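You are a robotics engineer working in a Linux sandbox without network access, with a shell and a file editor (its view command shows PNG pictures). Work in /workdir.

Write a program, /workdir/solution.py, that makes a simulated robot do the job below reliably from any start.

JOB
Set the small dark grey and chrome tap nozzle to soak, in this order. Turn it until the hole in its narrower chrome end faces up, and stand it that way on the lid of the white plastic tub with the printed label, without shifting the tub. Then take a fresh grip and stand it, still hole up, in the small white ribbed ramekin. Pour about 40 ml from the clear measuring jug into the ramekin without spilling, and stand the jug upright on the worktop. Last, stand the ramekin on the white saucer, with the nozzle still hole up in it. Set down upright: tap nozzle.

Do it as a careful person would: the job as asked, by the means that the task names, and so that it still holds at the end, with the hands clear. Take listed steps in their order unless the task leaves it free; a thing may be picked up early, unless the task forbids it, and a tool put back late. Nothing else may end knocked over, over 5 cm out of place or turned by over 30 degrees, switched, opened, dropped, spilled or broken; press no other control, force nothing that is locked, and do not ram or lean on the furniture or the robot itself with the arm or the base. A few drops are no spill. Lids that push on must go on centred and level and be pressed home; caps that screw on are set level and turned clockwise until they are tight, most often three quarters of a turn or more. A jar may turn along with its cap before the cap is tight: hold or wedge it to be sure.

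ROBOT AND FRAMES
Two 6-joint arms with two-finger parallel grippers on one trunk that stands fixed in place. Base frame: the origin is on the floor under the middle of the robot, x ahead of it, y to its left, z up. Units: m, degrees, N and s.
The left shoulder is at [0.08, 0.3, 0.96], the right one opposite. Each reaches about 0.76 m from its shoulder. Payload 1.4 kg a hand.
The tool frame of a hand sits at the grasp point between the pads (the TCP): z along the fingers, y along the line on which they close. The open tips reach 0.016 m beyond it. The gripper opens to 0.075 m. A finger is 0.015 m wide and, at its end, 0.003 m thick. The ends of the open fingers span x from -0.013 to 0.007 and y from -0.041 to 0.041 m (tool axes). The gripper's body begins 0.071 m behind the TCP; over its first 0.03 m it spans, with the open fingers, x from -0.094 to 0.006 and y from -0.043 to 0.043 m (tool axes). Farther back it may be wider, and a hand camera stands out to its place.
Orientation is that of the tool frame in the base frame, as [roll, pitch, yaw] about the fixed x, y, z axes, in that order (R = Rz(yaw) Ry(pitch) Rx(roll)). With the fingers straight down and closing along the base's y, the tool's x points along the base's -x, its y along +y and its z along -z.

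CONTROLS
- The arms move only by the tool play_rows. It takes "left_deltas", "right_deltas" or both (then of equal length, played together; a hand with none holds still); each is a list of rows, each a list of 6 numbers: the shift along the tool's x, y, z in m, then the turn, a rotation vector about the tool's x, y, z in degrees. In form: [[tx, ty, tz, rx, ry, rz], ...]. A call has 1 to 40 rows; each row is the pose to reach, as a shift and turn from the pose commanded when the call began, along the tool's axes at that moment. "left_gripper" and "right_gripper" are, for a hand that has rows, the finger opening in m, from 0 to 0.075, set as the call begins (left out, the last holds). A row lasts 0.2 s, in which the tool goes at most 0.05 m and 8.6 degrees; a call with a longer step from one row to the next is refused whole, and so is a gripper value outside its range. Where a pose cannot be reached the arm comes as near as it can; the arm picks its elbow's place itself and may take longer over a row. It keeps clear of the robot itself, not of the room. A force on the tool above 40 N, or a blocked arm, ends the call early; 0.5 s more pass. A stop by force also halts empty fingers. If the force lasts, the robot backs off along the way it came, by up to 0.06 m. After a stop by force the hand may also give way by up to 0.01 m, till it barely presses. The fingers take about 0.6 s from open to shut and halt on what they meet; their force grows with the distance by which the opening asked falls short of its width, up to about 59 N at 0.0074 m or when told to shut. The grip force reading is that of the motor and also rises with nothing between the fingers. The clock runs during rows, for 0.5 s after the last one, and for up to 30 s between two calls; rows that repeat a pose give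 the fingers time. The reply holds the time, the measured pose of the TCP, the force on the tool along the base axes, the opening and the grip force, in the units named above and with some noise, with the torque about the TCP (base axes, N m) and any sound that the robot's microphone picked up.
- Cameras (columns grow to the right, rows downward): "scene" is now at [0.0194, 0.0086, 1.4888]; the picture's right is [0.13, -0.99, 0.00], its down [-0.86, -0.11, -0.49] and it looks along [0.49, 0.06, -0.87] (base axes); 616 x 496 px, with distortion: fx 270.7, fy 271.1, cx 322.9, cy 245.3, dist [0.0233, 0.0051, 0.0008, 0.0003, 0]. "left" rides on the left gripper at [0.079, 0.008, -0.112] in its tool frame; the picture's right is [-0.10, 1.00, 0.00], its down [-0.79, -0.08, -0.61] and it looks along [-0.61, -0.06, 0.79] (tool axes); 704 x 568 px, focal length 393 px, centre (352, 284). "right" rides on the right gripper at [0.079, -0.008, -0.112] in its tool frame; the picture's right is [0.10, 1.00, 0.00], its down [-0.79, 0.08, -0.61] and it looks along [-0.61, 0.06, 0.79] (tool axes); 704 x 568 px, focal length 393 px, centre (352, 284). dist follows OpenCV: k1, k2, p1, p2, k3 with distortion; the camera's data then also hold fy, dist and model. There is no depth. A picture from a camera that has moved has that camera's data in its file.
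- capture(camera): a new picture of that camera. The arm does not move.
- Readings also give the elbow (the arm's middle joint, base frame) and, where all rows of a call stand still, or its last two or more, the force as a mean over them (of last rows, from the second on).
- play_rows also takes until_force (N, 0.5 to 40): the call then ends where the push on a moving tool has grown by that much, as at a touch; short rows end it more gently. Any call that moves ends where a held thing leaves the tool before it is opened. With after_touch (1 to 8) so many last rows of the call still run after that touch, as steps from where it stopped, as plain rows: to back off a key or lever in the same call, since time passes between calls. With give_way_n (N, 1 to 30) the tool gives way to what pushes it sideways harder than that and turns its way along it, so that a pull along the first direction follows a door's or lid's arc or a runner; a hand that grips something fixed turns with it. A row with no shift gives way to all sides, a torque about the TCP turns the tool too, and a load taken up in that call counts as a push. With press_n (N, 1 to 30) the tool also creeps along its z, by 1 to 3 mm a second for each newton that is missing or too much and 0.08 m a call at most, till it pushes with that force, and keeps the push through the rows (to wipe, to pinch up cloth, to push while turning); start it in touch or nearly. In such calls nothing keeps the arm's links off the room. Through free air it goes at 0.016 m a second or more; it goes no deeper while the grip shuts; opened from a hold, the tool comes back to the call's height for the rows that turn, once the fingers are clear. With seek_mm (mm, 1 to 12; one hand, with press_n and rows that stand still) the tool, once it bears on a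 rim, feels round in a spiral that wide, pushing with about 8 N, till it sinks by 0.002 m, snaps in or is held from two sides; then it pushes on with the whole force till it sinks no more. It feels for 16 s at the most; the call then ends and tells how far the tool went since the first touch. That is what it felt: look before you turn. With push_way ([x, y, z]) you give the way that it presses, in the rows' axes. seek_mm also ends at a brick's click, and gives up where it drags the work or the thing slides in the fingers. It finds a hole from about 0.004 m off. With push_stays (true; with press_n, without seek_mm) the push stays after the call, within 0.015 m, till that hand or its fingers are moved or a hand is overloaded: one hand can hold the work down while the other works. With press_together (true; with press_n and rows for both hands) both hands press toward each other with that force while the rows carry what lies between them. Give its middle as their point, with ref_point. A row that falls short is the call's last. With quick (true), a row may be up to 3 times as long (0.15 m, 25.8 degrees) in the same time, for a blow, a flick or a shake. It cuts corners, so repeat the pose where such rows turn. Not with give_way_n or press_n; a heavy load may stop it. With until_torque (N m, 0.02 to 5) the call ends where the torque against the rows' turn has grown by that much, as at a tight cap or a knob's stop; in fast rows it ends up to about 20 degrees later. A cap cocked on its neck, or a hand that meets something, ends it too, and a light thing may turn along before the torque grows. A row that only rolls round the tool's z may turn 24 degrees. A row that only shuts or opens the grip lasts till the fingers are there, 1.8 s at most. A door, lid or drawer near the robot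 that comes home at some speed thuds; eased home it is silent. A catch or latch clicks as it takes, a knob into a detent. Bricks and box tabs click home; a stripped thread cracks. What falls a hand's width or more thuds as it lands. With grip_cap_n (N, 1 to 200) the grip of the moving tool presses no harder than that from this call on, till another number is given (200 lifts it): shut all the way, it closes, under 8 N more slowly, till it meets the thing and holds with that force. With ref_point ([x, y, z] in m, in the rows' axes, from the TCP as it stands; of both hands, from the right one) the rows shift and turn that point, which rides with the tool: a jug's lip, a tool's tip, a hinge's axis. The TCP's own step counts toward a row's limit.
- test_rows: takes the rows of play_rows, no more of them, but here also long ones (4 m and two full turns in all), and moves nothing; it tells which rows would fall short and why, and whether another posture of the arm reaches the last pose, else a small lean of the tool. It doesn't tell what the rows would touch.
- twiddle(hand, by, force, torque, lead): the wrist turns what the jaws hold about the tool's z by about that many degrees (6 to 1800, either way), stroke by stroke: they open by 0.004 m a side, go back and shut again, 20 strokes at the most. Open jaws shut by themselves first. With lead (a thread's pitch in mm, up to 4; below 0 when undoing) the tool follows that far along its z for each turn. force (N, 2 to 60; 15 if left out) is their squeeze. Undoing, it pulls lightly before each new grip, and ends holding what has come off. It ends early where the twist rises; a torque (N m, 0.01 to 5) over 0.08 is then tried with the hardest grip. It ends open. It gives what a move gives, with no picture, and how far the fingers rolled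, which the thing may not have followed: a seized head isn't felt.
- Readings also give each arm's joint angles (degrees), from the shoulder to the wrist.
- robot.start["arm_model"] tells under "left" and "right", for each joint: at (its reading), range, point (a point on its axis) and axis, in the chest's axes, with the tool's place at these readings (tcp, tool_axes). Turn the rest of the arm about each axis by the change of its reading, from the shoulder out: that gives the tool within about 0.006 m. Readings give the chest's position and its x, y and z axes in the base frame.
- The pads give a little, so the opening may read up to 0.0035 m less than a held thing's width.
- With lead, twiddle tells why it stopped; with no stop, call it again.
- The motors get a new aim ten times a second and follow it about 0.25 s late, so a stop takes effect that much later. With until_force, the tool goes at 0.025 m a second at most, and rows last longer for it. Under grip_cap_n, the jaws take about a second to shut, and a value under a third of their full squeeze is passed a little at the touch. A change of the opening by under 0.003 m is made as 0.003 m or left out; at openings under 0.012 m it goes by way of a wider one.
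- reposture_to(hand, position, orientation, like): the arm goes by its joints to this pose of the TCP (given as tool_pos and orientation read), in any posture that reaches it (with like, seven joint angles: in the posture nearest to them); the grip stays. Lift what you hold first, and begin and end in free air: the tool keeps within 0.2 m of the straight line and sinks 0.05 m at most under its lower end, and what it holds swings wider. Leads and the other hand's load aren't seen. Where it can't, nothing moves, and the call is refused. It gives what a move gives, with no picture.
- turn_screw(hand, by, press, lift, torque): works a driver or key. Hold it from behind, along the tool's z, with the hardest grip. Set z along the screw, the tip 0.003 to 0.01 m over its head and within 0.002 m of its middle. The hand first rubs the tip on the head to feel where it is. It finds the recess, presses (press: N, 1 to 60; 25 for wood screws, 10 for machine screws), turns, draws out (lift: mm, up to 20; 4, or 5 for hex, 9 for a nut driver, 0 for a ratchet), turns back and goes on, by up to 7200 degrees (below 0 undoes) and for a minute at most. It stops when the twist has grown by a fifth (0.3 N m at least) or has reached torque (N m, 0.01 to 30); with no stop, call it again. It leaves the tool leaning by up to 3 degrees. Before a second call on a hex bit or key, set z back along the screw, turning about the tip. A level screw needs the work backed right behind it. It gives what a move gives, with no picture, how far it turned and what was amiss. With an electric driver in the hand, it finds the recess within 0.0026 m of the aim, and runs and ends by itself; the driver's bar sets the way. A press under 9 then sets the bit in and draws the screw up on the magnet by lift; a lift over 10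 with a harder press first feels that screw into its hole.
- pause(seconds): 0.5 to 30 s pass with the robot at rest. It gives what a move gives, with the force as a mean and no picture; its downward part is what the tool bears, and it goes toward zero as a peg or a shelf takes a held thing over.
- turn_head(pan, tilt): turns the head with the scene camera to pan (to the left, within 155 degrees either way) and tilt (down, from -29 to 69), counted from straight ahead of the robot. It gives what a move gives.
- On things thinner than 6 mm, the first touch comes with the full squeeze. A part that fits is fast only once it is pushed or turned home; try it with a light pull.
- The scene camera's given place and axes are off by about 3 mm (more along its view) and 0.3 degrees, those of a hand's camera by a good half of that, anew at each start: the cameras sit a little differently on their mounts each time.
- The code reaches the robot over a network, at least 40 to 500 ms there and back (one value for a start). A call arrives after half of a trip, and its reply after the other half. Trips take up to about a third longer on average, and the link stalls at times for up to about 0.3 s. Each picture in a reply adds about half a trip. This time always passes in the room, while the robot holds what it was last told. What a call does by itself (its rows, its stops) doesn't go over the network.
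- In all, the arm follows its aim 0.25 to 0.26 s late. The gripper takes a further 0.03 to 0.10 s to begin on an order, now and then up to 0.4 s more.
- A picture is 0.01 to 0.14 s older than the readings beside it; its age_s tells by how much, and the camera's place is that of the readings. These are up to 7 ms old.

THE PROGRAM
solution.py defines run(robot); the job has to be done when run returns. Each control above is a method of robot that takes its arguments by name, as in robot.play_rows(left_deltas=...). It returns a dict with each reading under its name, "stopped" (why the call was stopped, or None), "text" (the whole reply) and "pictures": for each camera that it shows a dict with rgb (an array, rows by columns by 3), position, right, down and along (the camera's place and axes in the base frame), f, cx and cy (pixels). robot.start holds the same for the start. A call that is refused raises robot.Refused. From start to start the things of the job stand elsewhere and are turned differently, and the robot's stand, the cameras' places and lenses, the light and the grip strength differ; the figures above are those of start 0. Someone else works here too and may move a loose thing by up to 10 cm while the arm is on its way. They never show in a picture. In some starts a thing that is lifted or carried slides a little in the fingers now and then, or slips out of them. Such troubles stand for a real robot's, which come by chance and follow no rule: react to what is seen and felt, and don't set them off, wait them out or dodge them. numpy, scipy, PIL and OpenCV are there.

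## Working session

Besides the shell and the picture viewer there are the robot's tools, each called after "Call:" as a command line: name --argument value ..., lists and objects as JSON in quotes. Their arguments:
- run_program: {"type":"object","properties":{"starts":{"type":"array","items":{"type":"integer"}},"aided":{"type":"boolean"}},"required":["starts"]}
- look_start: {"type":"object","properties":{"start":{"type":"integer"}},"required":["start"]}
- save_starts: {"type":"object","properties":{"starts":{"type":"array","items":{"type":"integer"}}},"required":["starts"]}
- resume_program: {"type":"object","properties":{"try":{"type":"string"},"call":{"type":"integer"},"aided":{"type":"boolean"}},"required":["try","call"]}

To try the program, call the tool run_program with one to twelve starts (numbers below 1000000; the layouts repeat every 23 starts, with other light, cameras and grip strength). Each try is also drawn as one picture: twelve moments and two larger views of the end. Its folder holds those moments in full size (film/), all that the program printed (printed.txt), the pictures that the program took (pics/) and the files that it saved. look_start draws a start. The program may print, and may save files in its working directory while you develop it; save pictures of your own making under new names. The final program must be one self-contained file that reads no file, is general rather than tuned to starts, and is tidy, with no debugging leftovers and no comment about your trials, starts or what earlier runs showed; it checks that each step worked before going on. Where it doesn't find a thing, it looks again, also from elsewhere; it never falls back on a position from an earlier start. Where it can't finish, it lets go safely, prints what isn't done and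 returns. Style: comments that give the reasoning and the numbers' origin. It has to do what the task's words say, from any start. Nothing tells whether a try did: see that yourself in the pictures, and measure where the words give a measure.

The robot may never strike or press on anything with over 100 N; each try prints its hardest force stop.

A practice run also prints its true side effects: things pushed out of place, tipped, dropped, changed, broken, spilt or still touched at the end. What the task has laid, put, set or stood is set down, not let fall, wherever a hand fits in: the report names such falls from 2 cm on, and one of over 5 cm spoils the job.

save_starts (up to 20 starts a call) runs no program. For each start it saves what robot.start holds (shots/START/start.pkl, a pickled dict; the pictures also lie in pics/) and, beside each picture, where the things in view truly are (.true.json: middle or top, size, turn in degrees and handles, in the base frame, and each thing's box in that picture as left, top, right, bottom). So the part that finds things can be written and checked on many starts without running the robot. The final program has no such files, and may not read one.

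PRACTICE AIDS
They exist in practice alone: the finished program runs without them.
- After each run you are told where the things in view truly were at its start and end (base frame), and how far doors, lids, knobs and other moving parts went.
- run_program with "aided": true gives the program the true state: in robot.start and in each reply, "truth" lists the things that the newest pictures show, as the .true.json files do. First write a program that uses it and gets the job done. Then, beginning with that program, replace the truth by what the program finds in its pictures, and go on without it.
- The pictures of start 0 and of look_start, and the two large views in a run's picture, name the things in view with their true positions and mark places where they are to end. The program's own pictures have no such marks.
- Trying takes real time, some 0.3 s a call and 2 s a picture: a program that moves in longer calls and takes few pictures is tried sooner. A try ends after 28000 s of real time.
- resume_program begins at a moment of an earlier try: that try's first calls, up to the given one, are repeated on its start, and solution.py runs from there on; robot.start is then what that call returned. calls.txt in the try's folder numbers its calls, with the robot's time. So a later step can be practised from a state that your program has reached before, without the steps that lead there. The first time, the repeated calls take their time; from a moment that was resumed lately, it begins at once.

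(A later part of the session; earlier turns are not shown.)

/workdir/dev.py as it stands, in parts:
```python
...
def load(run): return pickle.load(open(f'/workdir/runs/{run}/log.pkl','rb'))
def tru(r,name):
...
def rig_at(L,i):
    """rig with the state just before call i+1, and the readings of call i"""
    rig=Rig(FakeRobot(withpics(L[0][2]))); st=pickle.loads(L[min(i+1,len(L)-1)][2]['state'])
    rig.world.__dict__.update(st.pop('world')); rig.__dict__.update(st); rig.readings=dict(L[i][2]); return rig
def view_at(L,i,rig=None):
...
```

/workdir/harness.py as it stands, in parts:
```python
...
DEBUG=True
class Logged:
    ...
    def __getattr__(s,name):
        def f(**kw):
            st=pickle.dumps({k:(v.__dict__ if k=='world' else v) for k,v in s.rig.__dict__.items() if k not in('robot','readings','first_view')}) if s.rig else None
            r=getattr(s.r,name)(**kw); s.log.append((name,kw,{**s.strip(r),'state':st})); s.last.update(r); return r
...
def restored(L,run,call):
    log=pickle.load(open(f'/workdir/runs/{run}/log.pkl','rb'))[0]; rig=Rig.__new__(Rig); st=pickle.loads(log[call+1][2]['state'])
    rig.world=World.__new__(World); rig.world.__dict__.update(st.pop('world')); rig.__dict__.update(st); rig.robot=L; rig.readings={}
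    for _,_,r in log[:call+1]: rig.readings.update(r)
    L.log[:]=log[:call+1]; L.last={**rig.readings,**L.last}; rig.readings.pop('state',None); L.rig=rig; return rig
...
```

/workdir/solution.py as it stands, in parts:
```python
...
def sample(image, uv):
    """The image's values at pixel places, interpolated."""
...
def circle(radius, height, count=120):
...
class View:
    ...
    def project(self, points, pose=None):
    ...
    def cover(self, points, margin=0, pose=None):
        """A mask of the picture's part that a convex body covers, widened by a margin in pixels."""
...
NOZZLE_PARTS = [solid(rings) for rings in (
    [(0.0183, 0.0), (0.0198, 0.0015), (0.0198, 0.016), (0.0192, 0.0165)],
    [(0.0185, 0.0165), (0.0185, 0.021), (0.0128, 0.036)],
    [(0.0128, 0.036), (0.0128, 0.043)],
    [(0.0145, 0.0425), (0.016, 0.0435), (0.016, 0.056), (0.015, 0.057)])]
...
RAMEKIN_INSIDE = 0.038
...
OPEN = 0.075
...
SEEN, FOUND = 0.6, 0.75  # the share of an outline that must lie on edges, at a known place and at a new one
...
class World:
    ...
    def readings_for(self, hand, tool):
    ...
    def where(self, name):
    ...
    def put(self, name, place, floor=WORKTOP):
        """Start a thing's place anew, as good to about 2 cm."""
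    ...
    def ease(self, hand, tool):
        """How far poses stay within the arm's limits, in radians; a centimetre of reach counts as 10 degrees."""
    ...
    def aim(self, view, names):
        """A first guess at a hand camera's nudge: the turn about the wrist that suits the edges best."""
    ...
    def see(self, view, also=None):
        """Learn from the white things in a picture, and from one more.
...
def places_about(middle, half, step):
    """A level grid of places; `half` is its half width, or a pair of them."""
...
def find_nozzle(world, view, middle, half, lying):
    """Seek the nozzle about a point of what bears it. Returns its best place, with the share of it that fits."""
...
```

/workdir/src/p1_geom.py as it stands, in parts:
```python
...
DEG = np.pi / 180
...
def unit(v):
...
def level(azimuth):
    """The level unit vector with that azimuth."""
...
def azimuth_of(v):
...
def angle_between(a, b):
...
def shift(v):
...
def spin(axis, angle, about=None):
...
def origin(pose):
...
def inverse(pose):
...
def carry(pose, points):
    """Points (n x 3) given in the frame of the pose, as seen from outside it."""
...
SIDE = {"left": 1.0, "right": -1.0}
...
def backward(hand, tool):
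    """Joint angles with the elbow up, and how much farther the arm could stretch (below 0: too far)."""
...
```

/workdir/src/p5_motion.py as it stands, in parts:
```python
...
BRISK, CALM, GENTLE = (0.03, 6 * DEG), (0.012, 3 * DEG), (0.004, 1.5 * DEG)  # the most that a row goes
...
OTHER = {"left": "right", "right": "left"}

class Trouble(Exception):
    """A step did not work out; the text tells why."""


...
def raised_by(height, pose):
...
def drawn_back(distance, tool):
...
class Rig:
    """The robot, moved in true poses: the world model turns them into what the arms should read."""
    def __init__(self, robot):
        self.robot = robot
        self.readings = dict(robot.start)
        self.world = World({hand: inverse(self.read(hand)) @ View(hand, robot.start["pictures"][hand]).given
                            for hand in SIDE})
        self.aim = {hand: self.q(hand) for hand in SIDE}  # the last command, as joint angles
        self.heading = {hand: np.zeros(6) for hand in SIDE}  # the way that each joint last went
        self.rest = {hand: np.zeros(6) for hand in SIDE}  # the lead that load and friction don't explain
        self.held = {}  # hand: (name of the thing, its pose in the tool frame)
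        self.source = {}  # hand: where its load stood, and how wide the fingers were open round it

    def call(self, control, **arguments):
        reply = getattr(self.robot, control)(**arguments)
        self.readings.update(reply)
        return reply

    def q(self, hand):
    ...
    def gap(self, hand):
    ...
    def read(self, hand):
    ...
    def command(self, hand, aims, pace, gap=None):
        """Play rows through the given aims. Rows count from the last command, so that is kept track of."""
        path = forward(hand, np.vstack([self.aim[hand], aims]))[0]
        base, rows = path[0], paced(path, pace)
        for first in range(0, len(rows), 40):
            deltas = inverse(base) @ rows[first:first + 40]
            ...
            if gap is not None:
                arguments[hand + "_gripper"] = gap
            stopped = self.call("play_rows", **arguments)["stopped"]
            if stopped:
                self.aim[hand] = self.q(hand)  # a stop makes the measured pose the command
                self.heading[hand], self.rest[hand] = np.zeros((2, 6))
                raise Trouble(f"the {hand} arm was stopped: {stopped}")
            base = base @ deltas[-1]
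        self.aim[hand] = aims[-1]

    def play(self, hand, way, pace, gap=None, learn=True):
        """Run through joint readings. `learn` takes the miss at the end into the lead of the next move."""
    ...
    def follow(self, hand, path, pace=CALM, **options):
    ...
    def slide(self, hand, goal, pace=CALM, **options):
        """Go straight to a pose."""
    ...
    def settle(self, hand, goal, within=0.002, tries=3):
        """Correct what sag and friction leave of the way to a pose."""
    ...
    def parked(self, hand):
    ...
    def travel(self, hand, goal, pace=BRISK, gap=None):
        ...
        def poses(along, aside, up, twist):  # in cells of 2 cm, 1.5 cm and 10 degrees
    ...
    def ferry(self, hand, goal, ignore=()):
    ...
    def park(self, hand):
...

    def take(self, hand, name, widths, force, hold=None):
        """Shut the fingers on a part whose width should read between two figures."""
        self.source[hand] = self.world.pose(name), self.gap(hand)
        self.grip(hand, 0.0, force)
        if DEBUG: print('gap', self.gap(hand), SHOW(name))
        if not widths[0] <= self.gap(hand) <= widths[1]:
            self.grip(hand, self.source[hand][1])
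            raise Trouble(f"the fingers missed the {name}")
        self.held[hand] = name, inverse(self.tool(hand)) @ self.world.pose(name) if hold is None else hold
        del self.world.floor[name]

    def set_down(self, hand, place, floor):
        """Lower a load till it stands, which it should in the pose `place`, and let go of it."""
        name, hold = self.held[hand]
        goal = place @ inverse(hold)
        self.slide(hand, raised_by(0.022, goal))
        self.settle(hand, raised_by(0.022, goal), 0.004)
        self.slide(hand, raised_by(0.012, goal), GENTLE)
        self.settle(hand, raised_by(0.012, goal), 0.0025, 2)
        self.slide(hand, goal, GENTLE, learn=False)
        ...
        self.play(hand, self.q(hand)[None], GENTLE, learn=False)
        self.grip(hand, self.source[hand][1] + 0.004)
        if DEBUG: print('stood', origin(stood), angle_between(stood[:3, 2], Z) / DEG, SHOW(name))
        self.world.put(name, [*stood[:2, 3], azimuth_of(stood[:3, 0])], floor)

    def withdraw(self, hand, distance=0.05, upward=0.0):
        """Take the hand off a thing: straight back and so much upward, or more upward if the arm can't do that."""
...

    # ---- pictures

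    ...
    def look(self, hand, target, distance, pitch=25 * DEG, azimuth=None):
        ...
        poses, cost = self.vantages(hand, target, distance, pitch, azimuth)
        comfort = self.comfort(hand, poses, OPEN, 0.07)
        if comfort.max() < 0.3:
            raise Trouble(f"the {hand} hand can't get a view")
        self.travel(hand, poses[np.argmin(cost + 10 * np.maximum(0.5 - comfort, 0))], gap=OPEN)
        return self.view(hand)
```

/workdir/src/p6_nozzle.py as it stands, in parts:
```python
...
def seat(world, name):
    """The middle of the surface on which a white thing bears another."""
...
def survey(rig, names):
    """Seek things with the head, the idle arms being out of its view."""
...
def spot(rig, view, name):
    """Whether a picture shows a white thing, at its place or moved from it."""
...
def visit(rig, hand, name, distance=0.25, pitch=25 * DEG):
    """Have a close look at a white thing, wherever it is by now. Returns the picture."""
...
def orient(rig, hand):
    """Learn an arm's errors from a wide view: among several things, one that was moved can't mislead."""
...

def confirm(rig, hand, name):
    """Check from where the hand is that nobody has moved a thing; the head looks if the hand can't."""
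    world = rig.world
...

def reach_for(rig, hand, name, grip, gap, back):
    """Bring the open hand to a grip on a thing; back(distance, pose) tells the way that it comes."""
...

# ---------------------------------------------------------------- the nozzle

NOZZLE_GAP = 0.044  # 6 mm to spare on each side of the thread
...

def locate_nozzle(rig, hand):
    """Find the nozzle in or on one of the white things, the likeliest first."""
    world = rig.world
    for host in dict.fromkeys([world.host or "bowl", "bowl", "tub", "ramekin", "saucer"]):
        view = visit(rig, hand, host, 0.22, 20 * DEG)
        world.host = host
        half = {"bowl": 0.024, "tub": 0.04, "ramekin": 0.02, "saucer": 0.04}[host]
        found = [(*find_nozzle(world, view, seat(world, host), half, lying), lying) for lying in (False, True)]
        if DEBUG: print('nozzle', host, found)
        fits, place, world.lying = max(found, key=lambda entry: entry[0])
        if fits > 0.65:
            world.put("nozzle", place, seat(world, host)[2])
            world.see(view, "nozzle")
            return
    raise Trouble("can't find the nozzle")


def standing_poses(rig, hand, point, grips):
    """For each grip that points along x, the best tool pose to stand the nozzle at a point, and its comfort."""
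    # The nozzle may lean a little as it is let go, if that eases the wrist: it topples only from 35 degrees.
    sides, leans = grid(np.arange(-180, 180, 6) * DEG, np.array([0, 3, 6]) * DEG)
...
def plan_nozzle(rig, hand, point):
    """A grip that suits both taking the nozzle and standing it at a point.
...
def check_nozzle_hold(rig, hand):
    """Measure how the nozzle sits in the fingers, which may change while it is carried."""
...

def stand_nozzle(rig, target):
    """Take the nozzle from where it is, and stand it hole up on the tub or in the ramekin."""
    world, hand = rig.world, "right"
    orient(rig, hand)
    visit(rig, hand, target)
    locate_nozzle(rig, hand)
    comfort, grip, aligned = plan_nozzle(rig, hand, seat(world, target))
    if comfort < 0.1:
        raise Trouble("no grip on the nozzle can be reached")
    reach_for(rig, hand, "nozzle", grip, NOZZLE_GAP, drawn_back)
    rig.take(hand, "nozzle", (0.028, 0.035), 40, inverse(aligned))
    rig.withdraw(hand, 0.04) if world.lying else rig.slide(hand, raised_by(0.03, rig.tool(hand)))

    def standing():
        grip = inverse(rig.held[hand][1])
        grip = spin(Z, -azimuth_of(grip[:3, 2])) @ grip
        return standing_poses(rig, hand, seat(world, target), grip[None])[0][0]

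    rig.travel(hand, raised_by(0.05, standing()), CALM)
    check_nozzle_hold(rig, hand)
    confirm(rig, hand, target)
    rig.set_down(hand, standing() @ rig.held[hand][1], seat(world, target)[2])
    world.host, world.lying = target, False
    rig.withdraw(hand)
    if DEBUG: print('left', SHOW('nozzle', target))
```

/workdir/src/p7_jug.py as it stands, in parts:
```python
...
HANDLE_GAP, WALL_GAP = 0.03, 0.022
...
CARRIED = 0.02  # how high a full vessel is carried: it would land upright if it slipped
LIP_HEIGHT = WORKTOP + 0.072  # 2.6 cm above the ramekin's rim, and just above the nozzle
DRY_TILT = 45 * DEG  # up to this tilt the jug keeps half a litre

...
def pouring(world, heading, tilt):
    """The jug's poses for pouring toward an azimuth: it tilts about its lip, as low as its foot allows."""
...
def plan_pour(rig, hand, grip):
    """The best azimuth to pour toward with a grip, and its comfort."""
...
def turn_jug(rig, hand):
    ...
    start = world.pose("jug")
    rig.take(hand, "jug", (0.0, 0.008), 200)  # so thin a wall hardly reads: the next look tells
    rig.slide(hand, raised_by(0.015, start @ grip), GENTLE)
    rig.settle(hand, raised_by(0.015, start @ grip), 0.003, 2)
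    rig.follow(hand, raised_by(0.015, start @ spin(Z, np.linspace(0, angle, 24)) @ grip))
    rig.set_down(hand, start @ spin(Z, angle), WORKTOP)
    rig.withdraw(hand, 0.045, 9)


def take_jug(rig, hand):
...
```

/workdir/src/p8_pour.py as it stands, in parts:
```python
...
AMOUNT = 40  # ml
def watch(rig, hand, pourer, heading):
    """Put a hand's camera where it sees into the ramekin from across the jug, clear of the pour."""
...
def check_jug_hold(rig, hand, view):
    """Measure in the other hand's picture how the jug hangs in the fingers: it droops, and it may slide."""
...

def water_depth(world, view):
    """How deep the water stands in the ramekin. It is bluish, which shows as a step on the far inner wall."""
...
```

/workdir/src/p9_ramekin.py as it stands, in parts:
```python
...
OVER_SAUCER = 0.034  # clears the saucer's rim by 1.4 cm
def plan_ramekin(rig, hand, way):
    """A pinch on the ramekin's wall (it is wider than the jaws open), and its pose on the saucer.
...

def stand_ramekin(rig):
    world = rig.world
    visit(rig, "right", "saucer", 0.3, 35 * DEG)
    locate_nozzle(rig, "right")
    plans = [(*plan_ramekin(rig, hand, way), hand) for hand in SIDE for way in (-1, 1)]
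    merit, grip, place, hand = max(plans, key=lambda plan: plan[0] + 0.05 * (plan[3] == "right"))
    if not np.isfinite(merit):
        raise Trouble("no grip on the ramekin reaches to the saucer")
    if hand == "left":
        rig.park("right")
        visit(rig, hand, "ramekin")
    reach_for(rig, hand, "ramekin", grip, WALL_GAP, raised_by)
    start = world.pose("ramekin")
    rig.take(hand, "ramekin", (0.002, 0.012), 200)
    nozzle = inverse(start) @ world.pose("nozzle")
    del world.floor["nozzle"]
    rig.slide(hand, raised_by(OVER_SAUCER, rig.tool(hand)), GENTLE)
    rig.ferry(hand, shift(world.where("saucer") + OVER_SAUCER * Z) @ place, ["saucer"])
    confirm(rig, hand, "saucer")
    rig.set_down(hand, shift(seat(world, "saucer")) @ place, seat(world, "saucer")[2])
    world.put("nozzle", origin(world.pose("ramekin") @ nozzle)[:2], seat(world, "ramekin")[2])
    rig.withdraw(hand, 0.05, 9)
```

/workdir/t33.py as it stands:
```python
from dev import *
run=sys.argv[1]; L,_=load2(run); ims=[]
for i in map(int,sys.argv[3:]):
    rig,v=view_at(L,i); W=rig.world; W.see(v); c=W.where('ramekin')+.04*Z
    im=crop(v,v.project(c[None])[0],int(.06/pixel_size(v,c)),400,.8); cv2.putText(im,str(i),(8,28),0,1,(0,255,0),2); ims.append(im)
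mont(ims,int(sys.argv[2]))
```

```bash
cd /workdir && python3 - <<'E'
s=open('src/p8_pour.py').read()
old=s[s.index('def water_depth'):]
new='''def water_level(world, view):
    """How high above its foot the water stands in the ramekin, 0 if none shows.

    The water is bluish, which makes a step in colour on the far inner wall.
    """
    ramekin = world.pose("ramekin")
    around = azimuth_of(origin(ramekin) - origin(view.pose)) + np.arange(-70, 71, 2) * DEG
    heights = np.arange(0.003, 0.044, 0.00025)
    uv = view.project(origin(ramekin) + RAMEKIN_INSIDE * level(around) + heights[:, None, None] * Z)
    shown = view.free & view.cover(carry(ramekin, circle(RAMEKIN_INSIDE, 0.046)), -1)
    for part in NOZZLE_PARTS:
        shown &= 1 - view.cover(carry(world.pose("nozzle"), part[::4]), 2)
    red, _, blue = np.moveaxis(sample(view.rgb, uv) + 5, -1, 0)
    tint, shown = np.log(blue / red), sample(shown.astype(np.float32), uv) > 0.99
    window = np.repeat([1, -1], 16) / 16  # 4 mm below a height less 4 mm above it
    steps = np.lib.stride_tricks.sliding_window_view(tint, 32, 0) @ window
    valid = np.lib.stride_tricks.sliding_window_view(shown, 32, 0).all(-1)
    response = (steps * valid).sum(1) / np.maximum(valid.sum(1), 6)
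    best = response.argmax()
    if DEBUG: view.debug = heights[best + 16] * 1e3, response[best], valid[best].sum(), valid[4].sum(), response[np.abs(np.arange(len(response)) - best) > 16].max()
    return heights[best + 16] if response[best] > 0.035 else 0.0


def volume_in(world, view):
    """The water in the ramekin in ml, by a line through amounts that were poured out and measured."""
    return max(water_level(world, view) - 0.0118, 0) * 3840


def line_up(rig, hand, eye):
    """Bring the jug beside the ramekin, under the other hand's eye. Returns the azimuth to pour toward."""
    world = rig.world

    def still_there(view):
        if not spot(rig, view, "ramekin"):
            survey(rig, ["ramekin"])
            return False
        return np.linalg.norm(world.where("ramekin") - before) < 0.015

    for _ in range(4):
        before = world.where("ramekin")
        heading, comfort = plan_pour(rig, hand, inverse(rig.held[hand][1]))
        if comfort < 0.1:
            raise Trouble("the jug can't reach the ramekin")
        if still_there(watch(rig, eye, hand, heading)):
            rig.lift(hand, CARRIED)
            rig.ferry(hand, pouring(world, heading, 0.0))
            if still_there(rig.view(eye)):
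                return heading
    raise Trouble("can't get the jug and the ramekin together")


def pour(rig, hand, eye):
    """Tilt the jug step by step till the ramekin holds the amount. Returns what it holds in the end."""
    world = rig.world
    heading = line_up(rig, hand, eye)
    place, tilt = world.where("ramekin"), DRY_TILT

    def tool_at(tilts):
        return pouring(world, heading, tilts) @ inverse(rig.held[hand][1])

    def gauge():
        view = rig.view(eye)
        if not world.see(view, "nozzle").get("ramekin") or np.linalg.norm(world.where("ramekin") - place) > 0.008:
            raise Trouble("lost sight of the ramekin")
        return view, volume_in(world, view)

    try:
        rig.follow(hand, tool_at(np.linspace(0, tilt, 10)))
        view, volume = gauge()
        check_jug_hold(rig, hand, view)
        rig.settle(hand, tool_at(tilt))
        if DEBUG: print('   dry', np.array(view.debug).round(3), JUGERR(rig))
        # A degree of tilt lifts about 13 ml above the lip. That runs off as over a weir, at 0.05 ml/s
        # times its amount to the power of 1.5, and stops some 1.2 s after the picture that calls a halt.
        # The first 10 ml are only a puddle, so the first level that shows overstates the flow.
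        flow, time = 0.0, rig.readings["time"]
        while volume + 1.2 * min(flow, 3) < AMOUNT - 1 and tilt < 85 * DEG:
            on_its_way = (flow / 0.05) ** (2 / 3)
            step = min((AMOUNT + 5 - volume - on_its_way) / 13, 1.2) * DEG
            if step > 0.4 * DEG:
                tilt += step
                rig.follow(hand, tool_at([tilt]), GENTLE)
            else:
                rig.call("pause", seconds=0.5)
            view, now = gauge()
            flow, time, volume = max(now - volume, 0) / (rig.readings["time"] - time), rig.readings["time"], now
            if DEBUG and now > 0: print(f"   t{time:.1f} tilt {tilt / DEG:.1f} {volume:.1f} ml flow {flow:.1f}", np.array(view.debug).round(3))
    finally:
        if hand in rig.held:
            if DEBUG: print('   end', JUGERR(rig))
            rig.follow(hand, tool_at(np.linspace(angle_between(rig.load(hand)[:3, 2], Z), 0, 15)[1:]))
    return gauge()[1]


def fill_ramekin(rig):
    """Pour the amount into the ramekin, and stand the jug where it was."""
    world, hand, eye = rig.world, "left", "right"
    volume = volume_in(world, keep_nozzle_up(rig))
    if volume < 0.85 * AMOUNT:
        rig.park(eye)
        take_jug(rig, hand)
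        volume = pour(rig, hand, eye)
        put_back(rig, hand)
    rig.park(hand)
    if DEBUG: print('poured', volume, SHOW('jug'))
    survey(rig, ["jug"])  # only an upright jug shows its rim as a level ring
    if volume < 0.85 * AMOUNT:
        raise Trouble(f"the ramekin holds only {volume:.0f} ml")
'''
open('src/p8_pour.py','w').write(s.replace(old,new))

s=open('src/p7_jug.py').read()
s=s.replace("DRY_TILT = 45 * DEG  # up to this tilt the jug keeps half a litre","DRY_TILT = 48 * DEG  # up to this tilt the jug keeps half a litre")
s=s.replace('''rig.take(hand, "jug", (0.0, 0.008), 200)  # so thin a wall hardly reads: the next look tells
    rig.slide(hand, raised_by(0.015, start @ grip), GENTLE)
    rig.settle(hand, raised_by(0.015, start @ grip), 0.003, 2)''','''rig.take(hand, "jug", (0.0015, 0.008), 200)
    rig.lift(hand, 0.015)''')
s=s.replace("    rig.withdraw(hand, 0.045, 9)\n","")
open('src/p7_jug.py','w').write(s)

s=open('src/p5_motion.py').read()
s=s.replace('''        self.source = {}  # hand: where its load stood, and how wide the fingers were open round it

    def call(self, control, **arguments):
        reply = getattr(self.robot, control)(**arguments)
        self.readings.update(reply)
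        return reply
''','''        self.taken = {}  # hand: how its load was taken

    def call(self, control, **arguments):
        """Use a control. Raises Trouble if the call is stopped or a load is lost."""
        reply = getattr(self.robot, control)(**arguments)
        self.readings.update(reply)
        stopped = reply.get("stopped")
        for hand in SIDE:
            if stopped and hand + "_deltas" in arguments:
                self.aim[hand] = self.q(hand)  # a stop makes the measured pose the command
                self.heading[hand], self.rest[hand] = np.zeros((2, 6))
            if hand in self.held and self.gap(hand) < self.taken[hand].width / 2:
                below = self.load(hand)
                name, _ = self.held.pop(hand)
                self.world.put(name, [*below[:2, 3], azimuth_of(below[:3, 0])])
                raise Trouble(f"the {name} slipped out of the {hand} hand")
        if stopped:
            raise Trouble(f"a move was stopped: {stopped}")
        return reply
''')
s=s.replace('''            stopped = self.call("play_rows", **arguments)["stopped"]
            if stopped:
                self.aim[hand] = self.q(hand)  # a stop makes the measured pose the command
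                self.heading[hand], self.rest[hand] = np.zeros((2, 6))
                raise Trouble(f"the {hand} arm was stopped: {stopped}")
            base = base @ deltas[-1]
        self.aim[hand] = aims[-1]
''','''            base = base @ deltas[-1]
            self.aim[hand] = aims[-1] if first + 40 >= len(rows) else backward(hand, base)[0]
            self.call("play_rows", **arguments)
''')
old=s[s.index("    def take(self"):s.index("    def set_down(self")]
new='''    def take(self, hand, name, widths, force, hold=None):
        """Shut the fingers on a part whose width should read between two figures."""
        opening = self.gap(hand)
        self.grip(hand, 0.0, force)
        if DEBUG: print('gap', self.gap(hand), SHOW(name))
        if not widths[0] <= self.gap(hand) <= widths[1]:
            self.grip(hand, opening)
            raise Trouble(f"the fingers missed the {name}")
        pose = self.world.pose(name)
        self.taken[hand] = Taken(pose, self.world.floor.pop(name), opening, self.gap(hand))
        self.held[hand] = name, inverse(self.tool(hand)) @ pose if hold is None else hold

    def lift(self, hand, height):
        """Raise a load straight up to a height above where it stood."""
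        goal = raised_by(self.taken[hand].pose[2, 3] + height - self.load(hand)[2, 3], self.tool(hand))
        self.slide(hand, goal, GENTLE)
        self.settle(hand, goal, 0.004, 2)

'''
s=s.replace(old,new)
s=s.replace("self.grip(hand, self.source[hand][1] + 0.004)","self.grip(hand, self.taken[hand].opening + 0.004)")
s=s.replace('''        self.world.put(name, [*stood[:2, 3], azimuth_of(stood[:3, 0])], floor)
''','''        self.world.put(name, [*stood[:2, 3], azimuth_of(stood[:3, 0])], floor)
        self.withdraw(hand)
''')
old=s[s.index("    def withdraw(self"):s.index("    # ---- pictures")]
new='''    def withdraw(self, hand, distance=0.05):
        """Take the hand off a thing: back along the fingers or upward, whichever way is clearest."""
        tool = self.tool(hand)
        ways = unit(-tool[:3, 2] + np.array([0, 0.5, 1, 3, 30])[:, None] * Z)
        paths = shift(ways[:, None] * np.linspace(0, distance, 9)[1:, None]) @ tool
        able = np.cumprod(self.world.ease(hand, paths) > 0, -1).sum(-1)
        room = self.room(hand, self.world.readings_for(hand, paths)[0], self.gap(hand), self.held.get(hand))
        best = np.argmax(0.002 * able + np.minimum(room, 0.004).mean(-1) - 0.0003 * np.arange(len(ways)))
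        if DEBUG and best: print('   withdraw', best, able, np.minimum(room, 0.004).mean(-1) * 1e3)
        if able[best]:
            self.follow(hand, paths[best, :able[best]])

'''
s=s.replace(old,new)
s=s.replace('''class Trouble(Exception):''','''Taken = namedtuple("Taken", "pose floor opening width")  # where a load stood; the finger gap before and after


class Trouble(Exception):''')
s=s.replace('''        comfort = self.comfort(hand, poses, OPEN, 0.07)
        if comfort.max() < 0.3:
            raise Trouble(f"the {hand} hand can't get a view")
        self.travel(hand, poses[np.argmin(cost + 10 * np.maximum(0.5 - comfort, 0))], gap=OPEN)''','''        comfort = self.comfort(hand, poses, OPEN, 0.07, load=self.held.get(hand))
        if comfort.max() < 0.3:
            raise Trouble(f"the {hand} hand can't get a view")
        best = poses[np.argmin(cost + 10 * np.maximum(0.5 - comfort, 0))]
        self.travel(hand, best, *((CALM, None) if hand in self.held else (BRISK, OPEN)))''')
open('src/p5_motion.py','w').write(s)
s=open('src/p1_geom.py').read()
open('src/p1_geom.py','w').write("from collections import namedtuple\n\n"+s)

s=open('src/p6_nozzle.py').read()
old=s[s.index("def confirm("):s.index("def reach_for")]
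new='''def in_place(rig, hand, name):
    """Check from where the hand is that nobody has moved a thing; the head looks if the hand can't."""
    world = rig.world
    before = world.where(name)
    for camera in (hand, "scene"):
        seen = world.see(rig.view(camera), name)
        there = seen.get(name, seen.get(world.host) if name == "nozzle" else None)
        if DEBUG and (not there or not all(seen.values())): print('  confirm', name, camera, seen, (world.where(name) - before)[:2] * 1e3)
        if np.linalg.norm(world.where(name) - before) > 0.015:
            return False
        if there:
            return True
    return there is None  # hidden from both: then only the touch will tell


'''
s=s.replace(old,new)
s=s.replace('''    confirm(rig, hand, name)
    for distance''','''    if not in_place(rig, hand, name):
        raise Trouble(f"the {name} is not where it was")
    for distance''')
s=s.replace('''# ---------------------------------------------------------------- the nozzle
''','''def put_back(rig, hand):
    """Set a load down where it was taken, or on the nearest free spot if something stands there by now."""
    name, hold = rig.held[hand]
    place, floor = rig.taken[hand][:2]
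    if name == "nozzle":
        rig.travel(hand, drawn_back(0.04, place @ inverse(hold)), CALM)
    else:
        offsets = places_about(np.zeros(3), 0.08, 0.01)
        places = shift(offsets) @ place
        comfort = rig.comfort(hand, places @ inverse(hold), HANDLE_GAP, 0.015, ["worktop"], (name, hold))
        place = places[np.argmax(np.minimum(comfort, 0.6) - 3 * np.linalg.norm(offsets, axis=1))]
        rig.ferry(hand, raised_by(CARRIED, place))
    rig.set_down(hand, place, floor)


# ---------------------------------------------------------------- the nozzle
''')
old=s[s.index("def locate_nozzle"):s.index("def standing_poses")]
new='''def locate_nozzle(rig, hand):
    """Find the nozzle in or on one of the white things, the likeliest first. Returns the picture."""
    world = rig.world
    world.floor.pop("nozzle", None)
    hosts = dict.fromkeys([world.host or "bowl", "bowl", "tub", "ramekin", "saucer"])
    for host, distance, pitch in [(host, *look) for host in hosts for look in ((0.22, 20 * DEG), (0.2, 2 * DEG))]:
        view = visit(rig, hand, host, distance, pitch)
        world.host = host
        half = {"bowl": 0.024, "tub": 0.04, "ramekin": 0.02, "saucer": 0.04}[host]
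        found = [(*find_nozzle(world, view, seat(world, host), half, lying), lying) for lying in (False, True)]
        if DEBUG: print('nozzle', host, [round(f[0], 2) for f in found])
        fits, place, world.lying = max(found, key=lambda entry: entry[0])
        if fits > FOUND:
            world.put("nozzle", place, seat(world, host)[2])
            world.see(view, "nozzle")
            return view
    raise Trouble("can't find the nozzle")


'''
s=s.replace(old,new)
old=s[s.index("def stand_nozzle"):]
new='''def stand_nozzle(rig, target):
    """Take the nozzle from where it is, and stand it hole up on the tub or in the ramekin."""
    world, hand = rig.world, "right"
    rig.park("left")
    orient(rig, hand)
    visit(rig, hand, target)
    locate_nozzle(rig, hand)
    if world.lying and target != "tub":  # the grip that turns it up would not fit into the ramekin
        stand_nozzle(rig, "tub")
    comfort, grip, aligned = plan_nozzle(rig, hand, seat(world, target))
    if comfort < 0.1:
        raise Trouble("no grip on the nozzle can be reached")
    reach_for(rig, hand, "nozzle", grip, NOZZLE_GAP, drawn_back)
    rig.take(hand, "nozzle", (0.028, 0.035), 40, inverse(aligned))
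    rig.withdraw(hand, 0.04) if world.lying else rig.lift(hand, 0.03)

    def standing():
        grip = inverse(rig.held[hand][1])
        grip = spin(Z, -azimuth_of(grip[:3, 2])) @ grip
        return standing_poses(rig, hand, seat(world, target), grip[None])[0][0]

    for _ in range(3):
        rig.travel(hand, raised_by(0.05, standing()), CALM)
        check_nozzle_hold(rig, hand)
        if in_place(rig, hand, target):
            break
        visit(rig, hand, target)
    else:
        raise Trouble(f"the {target} won't stay put")
    world.host, world.lying = target, False
    rig.set_down(hand, standing() @ rig.held[hand][1], seat(world, target)[2])
    if DEBUG: print('left', SHOW('nozzle', target))
    locate_nozzle(rig, hand)
    if world.host != target or world.lying:
        raise Trouble("the nozzle didn't stay standing")


def keep_nozzle_up(rig):
    """See that the nozzle stands hole up in the ramekin, and stand it there again if not. Returns a picture of it."""
    view = locate_nozzle(rig, "right")
    if rig.world.host == "ramekin" and not rig.world.lying:
        return view
    stand_nozzle(rig, "ramekin")
    return visit(rig, "right", "ramekin")
'''
s=s.replace(old,new)
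open('src/p6_nozzle.py','w').write(s)

s=open('src/p9_ramekin.py').read()
old=s[s.index("def stand_ramekin"):]
new='''def stand_ramekin(rig):
    """Carry the ramekin to the saucer, with whichever hand has the better way."""
    world = rig.world
    visit(rig, "right", "saucer", 0.3, 35 * DEG)
    view = keep_nozzle_up(rig)
    if DEBUG: print('volume', volume_in(world, view), np.array(view.debug).round(3))
    plans = [(*plan_ramekin(rig, hand, way), hand) for hand in SIDE for way in (-1, 1)]
    merit, grip, place, hand = max(plans, key=lambda plan: plan[0])
    if not np.isfinite(merit):
        raise Trouble("no grip on the ramekin reaches to the saucer")
    rig.park(OTHER[hand])
    if hand == "left":
        visit(rig, hand, "saucer", 0.3, 35 * DEG)
        visit(rig, hand, "ramekin")
    reach_for(rig, hand, "ramekin", grip, WALL_GAP, raised_by)
    rig.take(hand, "ramekin", (0.004, 0.012), 200)
    del world.floor["nozzle"]  # it rides along, and is sought anew afterwards
    rig.lift(hand, OVER_SAUCER)
    rig.ferry(hand, shift(world.where("saucer") + OVER_SAUCER * Z) @ place, ["saucer"])
    if not in_place(rig, hand, "saucer"):
        raise Trouble("the saucer is not where it was")
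    rig.set_down(hand, shift(seat(world, "saucer")) @ place, seat(world, "saucer")[2])
    if DEBUG: print('left', SHOW('ramekin', 'saucer', 'nozzle'))


def check_result(rig):
    """Look the finished job over with the hands clear."""
    world = rig.world
    rig.park("left")
    view = keep_nozzle_up(rig)
    if DEBUG: print('volume', volume_in(world, view), np.array(view.debug).round(3), (world.where("ramekin") - world.where("saucer")) * 1e3)
    if not world.see(view).get("saucer") or np.linalg.norm(world.where("ramekin") - seat(world, "saucer")) > 0.02:
        stand_ramekin(rig)
        raise Trouble("the ramekin had to be stood on the saucer again")
    rig.park("right")


# ---------------------------------------------------------------- the job

STEPS = [
    ("find the things", prepare),
    ("stand the nozzle hole up on the tub's lid", lambda rig: stand_nozzle(rig, "tub")),
    ("stand the nozzle in the ramekin", lambda rig: stand_nozzle(rig, "ramekin")),
    ("pour 40 ml into the ramekin and stand the jug up", fill_ramekin),
    ("stand the ramekin on the saucer", stand_ramekin),
    ("check the result", check_result),
]
TRIES = 5


def let_go(rig):
    """After trouble, set down whatever is held and take the hands off things."""
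    for hand in SIDE:
        for _ in range(3):
            try:
                if hand in rig.held:
                    put_back(rig, hand)
                elif not rig.parked(hand):
                    rig.withdraw(hand)
                break
            except (Trouble, rig.robot.Refused) as trouble:
                print(f"Trouble in letting go: {trouble}.")


def run(robot):
    rig = Rig(robot)
    for number, (text, step) in enumerate(STEPS):
        for _ in range(TRIES):
            try:
                step(rig)
                break
            except (Trouble, robot.Refused) as trouble:
                print(f"Trouble ({text}): {trouble}.")
                let_go(rig)
        else:
            print("Not done: " + "; ".join(text for text, _ in STEPS[number:]) + ".")
            return
    print("Done.")
'''
open('src/p9_ramekin.py','w').write(s.replace(old,new))
E
cat >> harness.py <<'E'
def JUGERR(rig):
    E=rig.load('left'); t=LOG.tru('measuring jug'); r=LOG.tru('ramekin'); c=origin(E@shift([.0145,0,.0725]))
    if not t or not r: return ''
    return f"jug true-est {((t['centre']-c-(r['centre']-rig.world.where('ramekin'))*[1,1,0])*1e3).round(0)} tilt {t['tilt']} est {angle_between(E[:3,2],Z)/DEG:.1f}"
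E
echo 'run=logged(run)' > e0.py
python3 - <<'E'
s=open('/workdir/harness.py').read()
s=s.replace("{k:(v.__dict__ if k=='world' else v) for","{k:(v.__dict__ if k=='world' else {h:tuple(t) for h,t in v.items()} if k=='taken' else v) for")
s=s.replace("rig.robot=L; rig.readings={}","rig.robot=L; rig.readings={}; rig.taken={h:Taken(*t) for h,t in st.get('taken',{}).items()}")
open('/workdir/harness.py','w').write(s)
s=open('/workdir/dev.py').read()
s=s.replace("rig.readings=dict(L[i][2]); return rig","rig.readings=dict(L[i][2]); rig.taken={h:Taken(*t) for h,t in st.get('taken',{}).items()} or {h:Taken(0,0,0,0) for h in SIDE}; return rig")
s+="\nSHOW=JUGERR=lambda *a:''\n"
open('/workdir/dev.py','w').write(s)
E
cat src/p*.py harness.py e0.py > solution.py; python3 -m pyflakes solution.py 2>/dev/null | head; python3 -c "import solution"; git add -A src harness.py dev.py >/dev/null; git commit -qm "first full job" 
```

```text
bash: git: command not found
bash: git: command not found
```

Call:
run_program --starts '[17]' --aided true

```text
start 17: the program ran to its end; ended at 547 s after 233 calls; force stops 0; side effects: none; picture: runs/017_start17/film.png
truly, at the start (base frame, m): tap nozzle middle [0.555, -0.302, 0.876], turned 159.0 degrees; tub lid middle [0.534, -0.132, 0.936], turned -153.0 degrees; ramekin top [0.423, 0.042, 0.858], turned 169.0 degrees; measuring jug middle [0.531, 0.289, 0.922], turned -89.0 degrees; ramekin middle [0.423, 0.042, 0.873], turned 169.0 degrees; right worktop top [0.72, -0.15, 0.85], turned -90.0 degrees; used saucer top [0.709, -0.055, 0.856], turned 4.0 degrees; noodle bowl middle [0.55, -0.3, 0.892], turned -90.0 degrees; scouring paste tub middle [0.534, -0.132, 0.896], turned -153.0 degrees; top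 drawer middle [0.674, 0.25, 0.734], slid to 0.0 (shut 0.0, open 0.575); teaspoon middle [0.685, 0.205, 0.857], turned -68.0 degrees; tumbler middle [0.715, 0.325, 0.896], turned -90.0 degrees; mug middle [0.695, 0.42, 0.897], turned 145.0 degrees; left food cupboard door middle [0.429, -0.251, 0.486], turned to 0.0 degrees (shut 0.0, open 108.0)
truly, at the end (base frame, m): tap nozzle middle [0.703, -0.059, 0.893], turned -95.0 degrees; tub lid middle [0.534, -0.132, 0.936], turned -153.0 degrees; measuring jug middle [0.514, 0.309, 0.922], turned 162.0 degrees; ramekin middle [0.708, -0.056, 0.879], turned 165.0 degrees; right worktop top [0.72, -0.15, 0.85], turned -90.0 degrees
truly, parts that move: top drawer slides from 0 (shut) to 575 (open) mm: 0 at the start, 0 to 0 on the way, 0 at the end; left food cupboard door turns from 0 (shut) to 108 (open) degrees: 0 at the start, 0 to 0 on the way, 0 at the end; kettle switch turns from 0 (shut) to 14 (open) degrees: 0 at the start, 0 to 0 on the way, 0 at the end; kitchen scale tare button slides from 0 (shut) to 2 (open) mm: -0 at the start, -0 to -0 on the way, -0 at the end; kettle lid turns from 0 (shut) to 82 (open) degrees: -0 at the start, -0 to -0 on the way, -0 at the end; second drawer slides from 0 (shut) to 575 (open) mm: 0 at the start, 0 to 0 on the way, 0 at the end
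66 0.8 jug:[0.517, 0.308, 0.922] y163 t0
92   jug [0.5307 0.3018] 162.59749852949864 0.8166666666666667 0.6 jug:[0.517, 0.308, 0.922] y163 t0
94   confirm jug left {} [0. 0.]
95   confirm jug scene {'bowl': True, 'saucer': True, 'tub': True, 'ramekin': True} [ 0.1415 -0.0233]
100   at [-0.5978 -0.5354 -2.1678] [-0.1495 -0.1237  0.0899] [0.5307 0.3019 0.85  ] jug:[0.517, 0.308, 0.922] y163 t0
101 gap 0.0096 jug:[0.518, 0.308, 0.923] y162 t1
108   jug hold [-1.3534 -1.5691 -2.2942] [ 1.1596 -0.6908 -0.1775] {'jug': (108, 80)} lip [-0.9465  0.1082 -6.163 ]
109    dry [10.5    0.018 31.    29.     0.006] jug true-est [-1. -0. -1.] tilt 49 est 48.3
143    t303.4 tilt 68.4 19.0 ml flow 9.1 [16.75   0.038 35.    28.     0.02 ]
145    t305.1 tilt 68.4 31.5 ml flow 7.3 [20.     0.056 36.    28.     0.024]
147    t306.7 tilt 68.4 36.3 ml flow 3.0 [21.25   0.055 36.    28.     0.026]
147    end jug true-est [-1.  2. -0.] tilt 69 est 68.5
154    press [ 0.4098 -0.8561  1.2297] 1.8
156 stood [0.5311 0.301  0.8512] 0.10420688169341528 jug:[0.514, 0.309, 0.922] y162 t0
158 poured 42.048000000000066 jug:[0.514, 0.309, 0.922] y162 t0
161 jug [0.5266 0.3024 2.7817] 0.8833333333333333 0.4 jug:[0.514, 0.309, 0.922] y162 t0
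165 nozzle ramekin [1.0, 0.59]
165 volume 43.96800000000007 [23.25   0.097 35.    36.     0.007]
165 ramekin right -1 p57 turn 0 take 1.00 put 0.47 short 0.0 cost 35 top 0.034 room 0.007 ease 7.1
165 ramekin right 1 p60 turn 0 take 0.46 put 0.47 short 0.0 cost 269 top 0.119 room 0.007 ease 10.4
167   confirm ramekin right {} [0. 0.]
168   confirm ramekin scene {'bowl': True, 'saucer': True, 'tub': True} [0.025  0.0301]
171   at [0.0645 0.6844 0.3402] [ 0.5078 -0.1613  0.1315] [0.4216 0.0417 0.85  ] ramekin:[0.423, 0.042, 0.873] y169 t0
172 gap 0.0077 ramekin:[0.421, 0.041, 0.873] y165 t1
184    press [-0.3943  0.1681 -0.4737] 1.1
185    press [-0.1499 -0.0613 -0.3842] -0.5
187 stood [ 0.7066 -0.0567  0.8556] 0.22032952679678686 ramekin:[0.708, -0.056, 0.879] y165 t0
187    withdraw 4 [8 8 8 8 8] [-2.625 -0.75   0.75   3.125  4.   ]
188 left ramekin:[0.708, -0.056, 0.879] y165 t0 saucer:[0.708, -0.055, 0.86] y4 t0 nozzle:[0.703, -0.059, 0.893] y-95 t0
197 Trouble (check the result): can't find the ramekin.
206 Trouble (check the result): can't find the ramekin.
215 Trouble (check the result): can't find the ramekin.
224 Trouble (check the result): can't find the ramekin.
233 Trouble (check the result): can't find the ramekin.
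233 Not done: check the result.
```

```bash
cd /workdir && mkdir -p bak && cp -r src bak/src1 && head -42 runs/017_start17/printed.txt | cut -c1-170; python3 t33.py 017_start17 3 108 139 141 143 145 149; cp v/a.png v/b.png; sed -n 188,197p runs/017_start17/calls.txt;  python3 tv.py 2 1 017_start17:190 017_start17:167
```

```text
6 jug [ 0.5304  0.2992 -1.3776] 0.85 0.4 jug:[0.531, 0.289, 0.922] y-89 t0
14 nozzle bowl [0.29, 0.74]
16 nozzle bowl [0.35, 0.77]
16 plan 65.0 180.0 9.0 0.0 0.5590170039795339 0.9397839833577325
20   at [-0.6865 -0.9793 -0.4957] [-0.3078  0.095  -0.1925] [ 0.5538 -0.2731  0.8785] nozzle:[0.555, -0.302, 0.876] y159 t95
21 gap 0.0314 nozzle:[0.554, -0.302, 0.876] y158 t95
25   hold [-0.564  -0.4135  0.3483] [0.2481 0.4194 0.549 ] {'nozzle': (47, 33)}
25   est [ 0.5317 -0.1331  1.0189] 0.5614951988816635 nozzle:[0.539, -0.138, 1.02] y-77 t1
26   confirm tub right {'bowl': True, 'saucer': True} [-0.5959 -0.4802]
27   confirm tub scene {'bowl': True, 'ramekin': True} [-0.6053 -0.6227]
31    press [-0.2109  0.1923  0.7699] 1.2
33 stood [ 0.53   -0.1314  0.9458] 0.4095141211971954 nozzle:[0.533, -0.134, 0.974] y-76 t0
34 left nozzle:[0.533, -0.134, 0.974] y-76 t0 lid:[0.534, -0.132, 0.936] y-153 t0
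36 nozzle tub [0.85, 0.58]
40 nozzle tub [0.85, 0.54]
40 plan 35.0 0.0 20.0 0.0 1.0 1.0
42   confirm nozzle right {'bowl': True, 'saucer': True, 'tub': False, 'nozzle': True} [-0.0376 -0.2197]
45   at [-1.2304  0.8962 -0.4069] [-0.03    0.2075 -0.014 ] [ 0.5304 -0.1605  0.945 ] nozzle:[0.536, -0.16, 0.974] y-103 t0
46 gap 0.0318 nozzle:[0.537, -0.162, 0.974] y-102 t0
49   hold [ 0.5022 -0.065   3.4433] [ 0.1196  0.2797 -0.0679] {'nozzle': (75, 57)}
49   est [0.4226 0.0422 0.9352] 0.3075759026944266 nozzle:[0.427, 0.039, 0.937] y-82 t0
54    press [-1.5041 -1.3446 -1.7175] 1.8
55    press [-1.228  -0.9299 -1.5266] -1.7
57 stood [0.4185 0.0418 0.8565] 0.23037643212963738 nozzle:[0.42, 0.041, 0.887] y-82 t0
58 left nozzle:[0.42, 0.041, 0.887] y-82 t0 ramekin:[0.423, 0.042, 0.873] y169 t0
60 nozzle ramekin [1.0, 0.65]
62 nozzle ramekin [1.0, 0.55]
67   jug [0.5296 0.302 ] -89.2531126452892 0.8916666666666667 1.0 jug:[0.531, 0.289, 0.922] y-89 t0
69   jug [0.5302 0.3017] -74.73946736441243 0.7916666666666666 0.13333333333333333 jug:[0.531, 0.289, 0.922] y-89 t0
71   jug [0.5298 0.3029] -89.48601919286318 0.9333333333333333 1.0 jug:[0.531, 0.289, 0.922] y-89 t0
71 turn 40.0 1 40.0 -110.0 0.6367372486246976 1.0 60.361609012890696
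75   at [ 0.3864  0.6403 -0.3403] [ 0.0043 -0.1934  0.0738] [0.5303 0.3025 0.85  ] jug:[0.531, 0.289, 0.922] y-89 t0
76 gap 0.0045 jug:[0.53, 0.291, 0.924] y-87 t2
83    press [2.1861 1.2478 2.3426] 3.1
85 stood [0.5325 0.3037 0.8523] 0.36875081242024854 jug:[0.517, 0.308, 0.922] y163 t0
88   jug [0.5312 0.301 ] 159.6346899321039 0.7833333333333333 0.3333333333333333 jug:[0.517, 0.308, 0.922] y163 t0
90   jug [0.5305 0.3022] 162.60826631956942 0.9166666666666666 0.8 jug:[0.517, 0.308, 0.922] y163 t0
92   jug [0.5307 0.3018] 162.59749852949864 0.8166666666666667 0.6 jug:[0.517, 0.308, 0.922] y163 t0
94   confirm jug left {} [0. 0.]
95   confirm jug scene {'bowl': True, 'saucer': True, 'tub': True, 'ramekin': True} [ 0.1415 -0.0233]
100   at [-0.5978 -0.5354 -2.1678] [-0.1495 -0.1237  0.0899] [0.5307 0.3019 0.85  ] jug:[0.517, 0.308, 0.922] y163 t0
101 gap 0.0096 jug:[0.518, 0.308, 0.923] y162 t1
188 436.2 s play_rows
189 438.6 s play_rows
190 438.9 s capture
191 446.8 s play_rows
192 447.9 s turn_head
193 448.0 s capture
194 450.6 s turn_head
195 450.7 s capture
196 453.2 s turn_head
197 453.3 s capture
017_start17:190 {'saucer': False, 'ramekin': False} {'saucer': (63, 2), 'ramekin': (45, 10)}
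017_start17:167 {} {}
```

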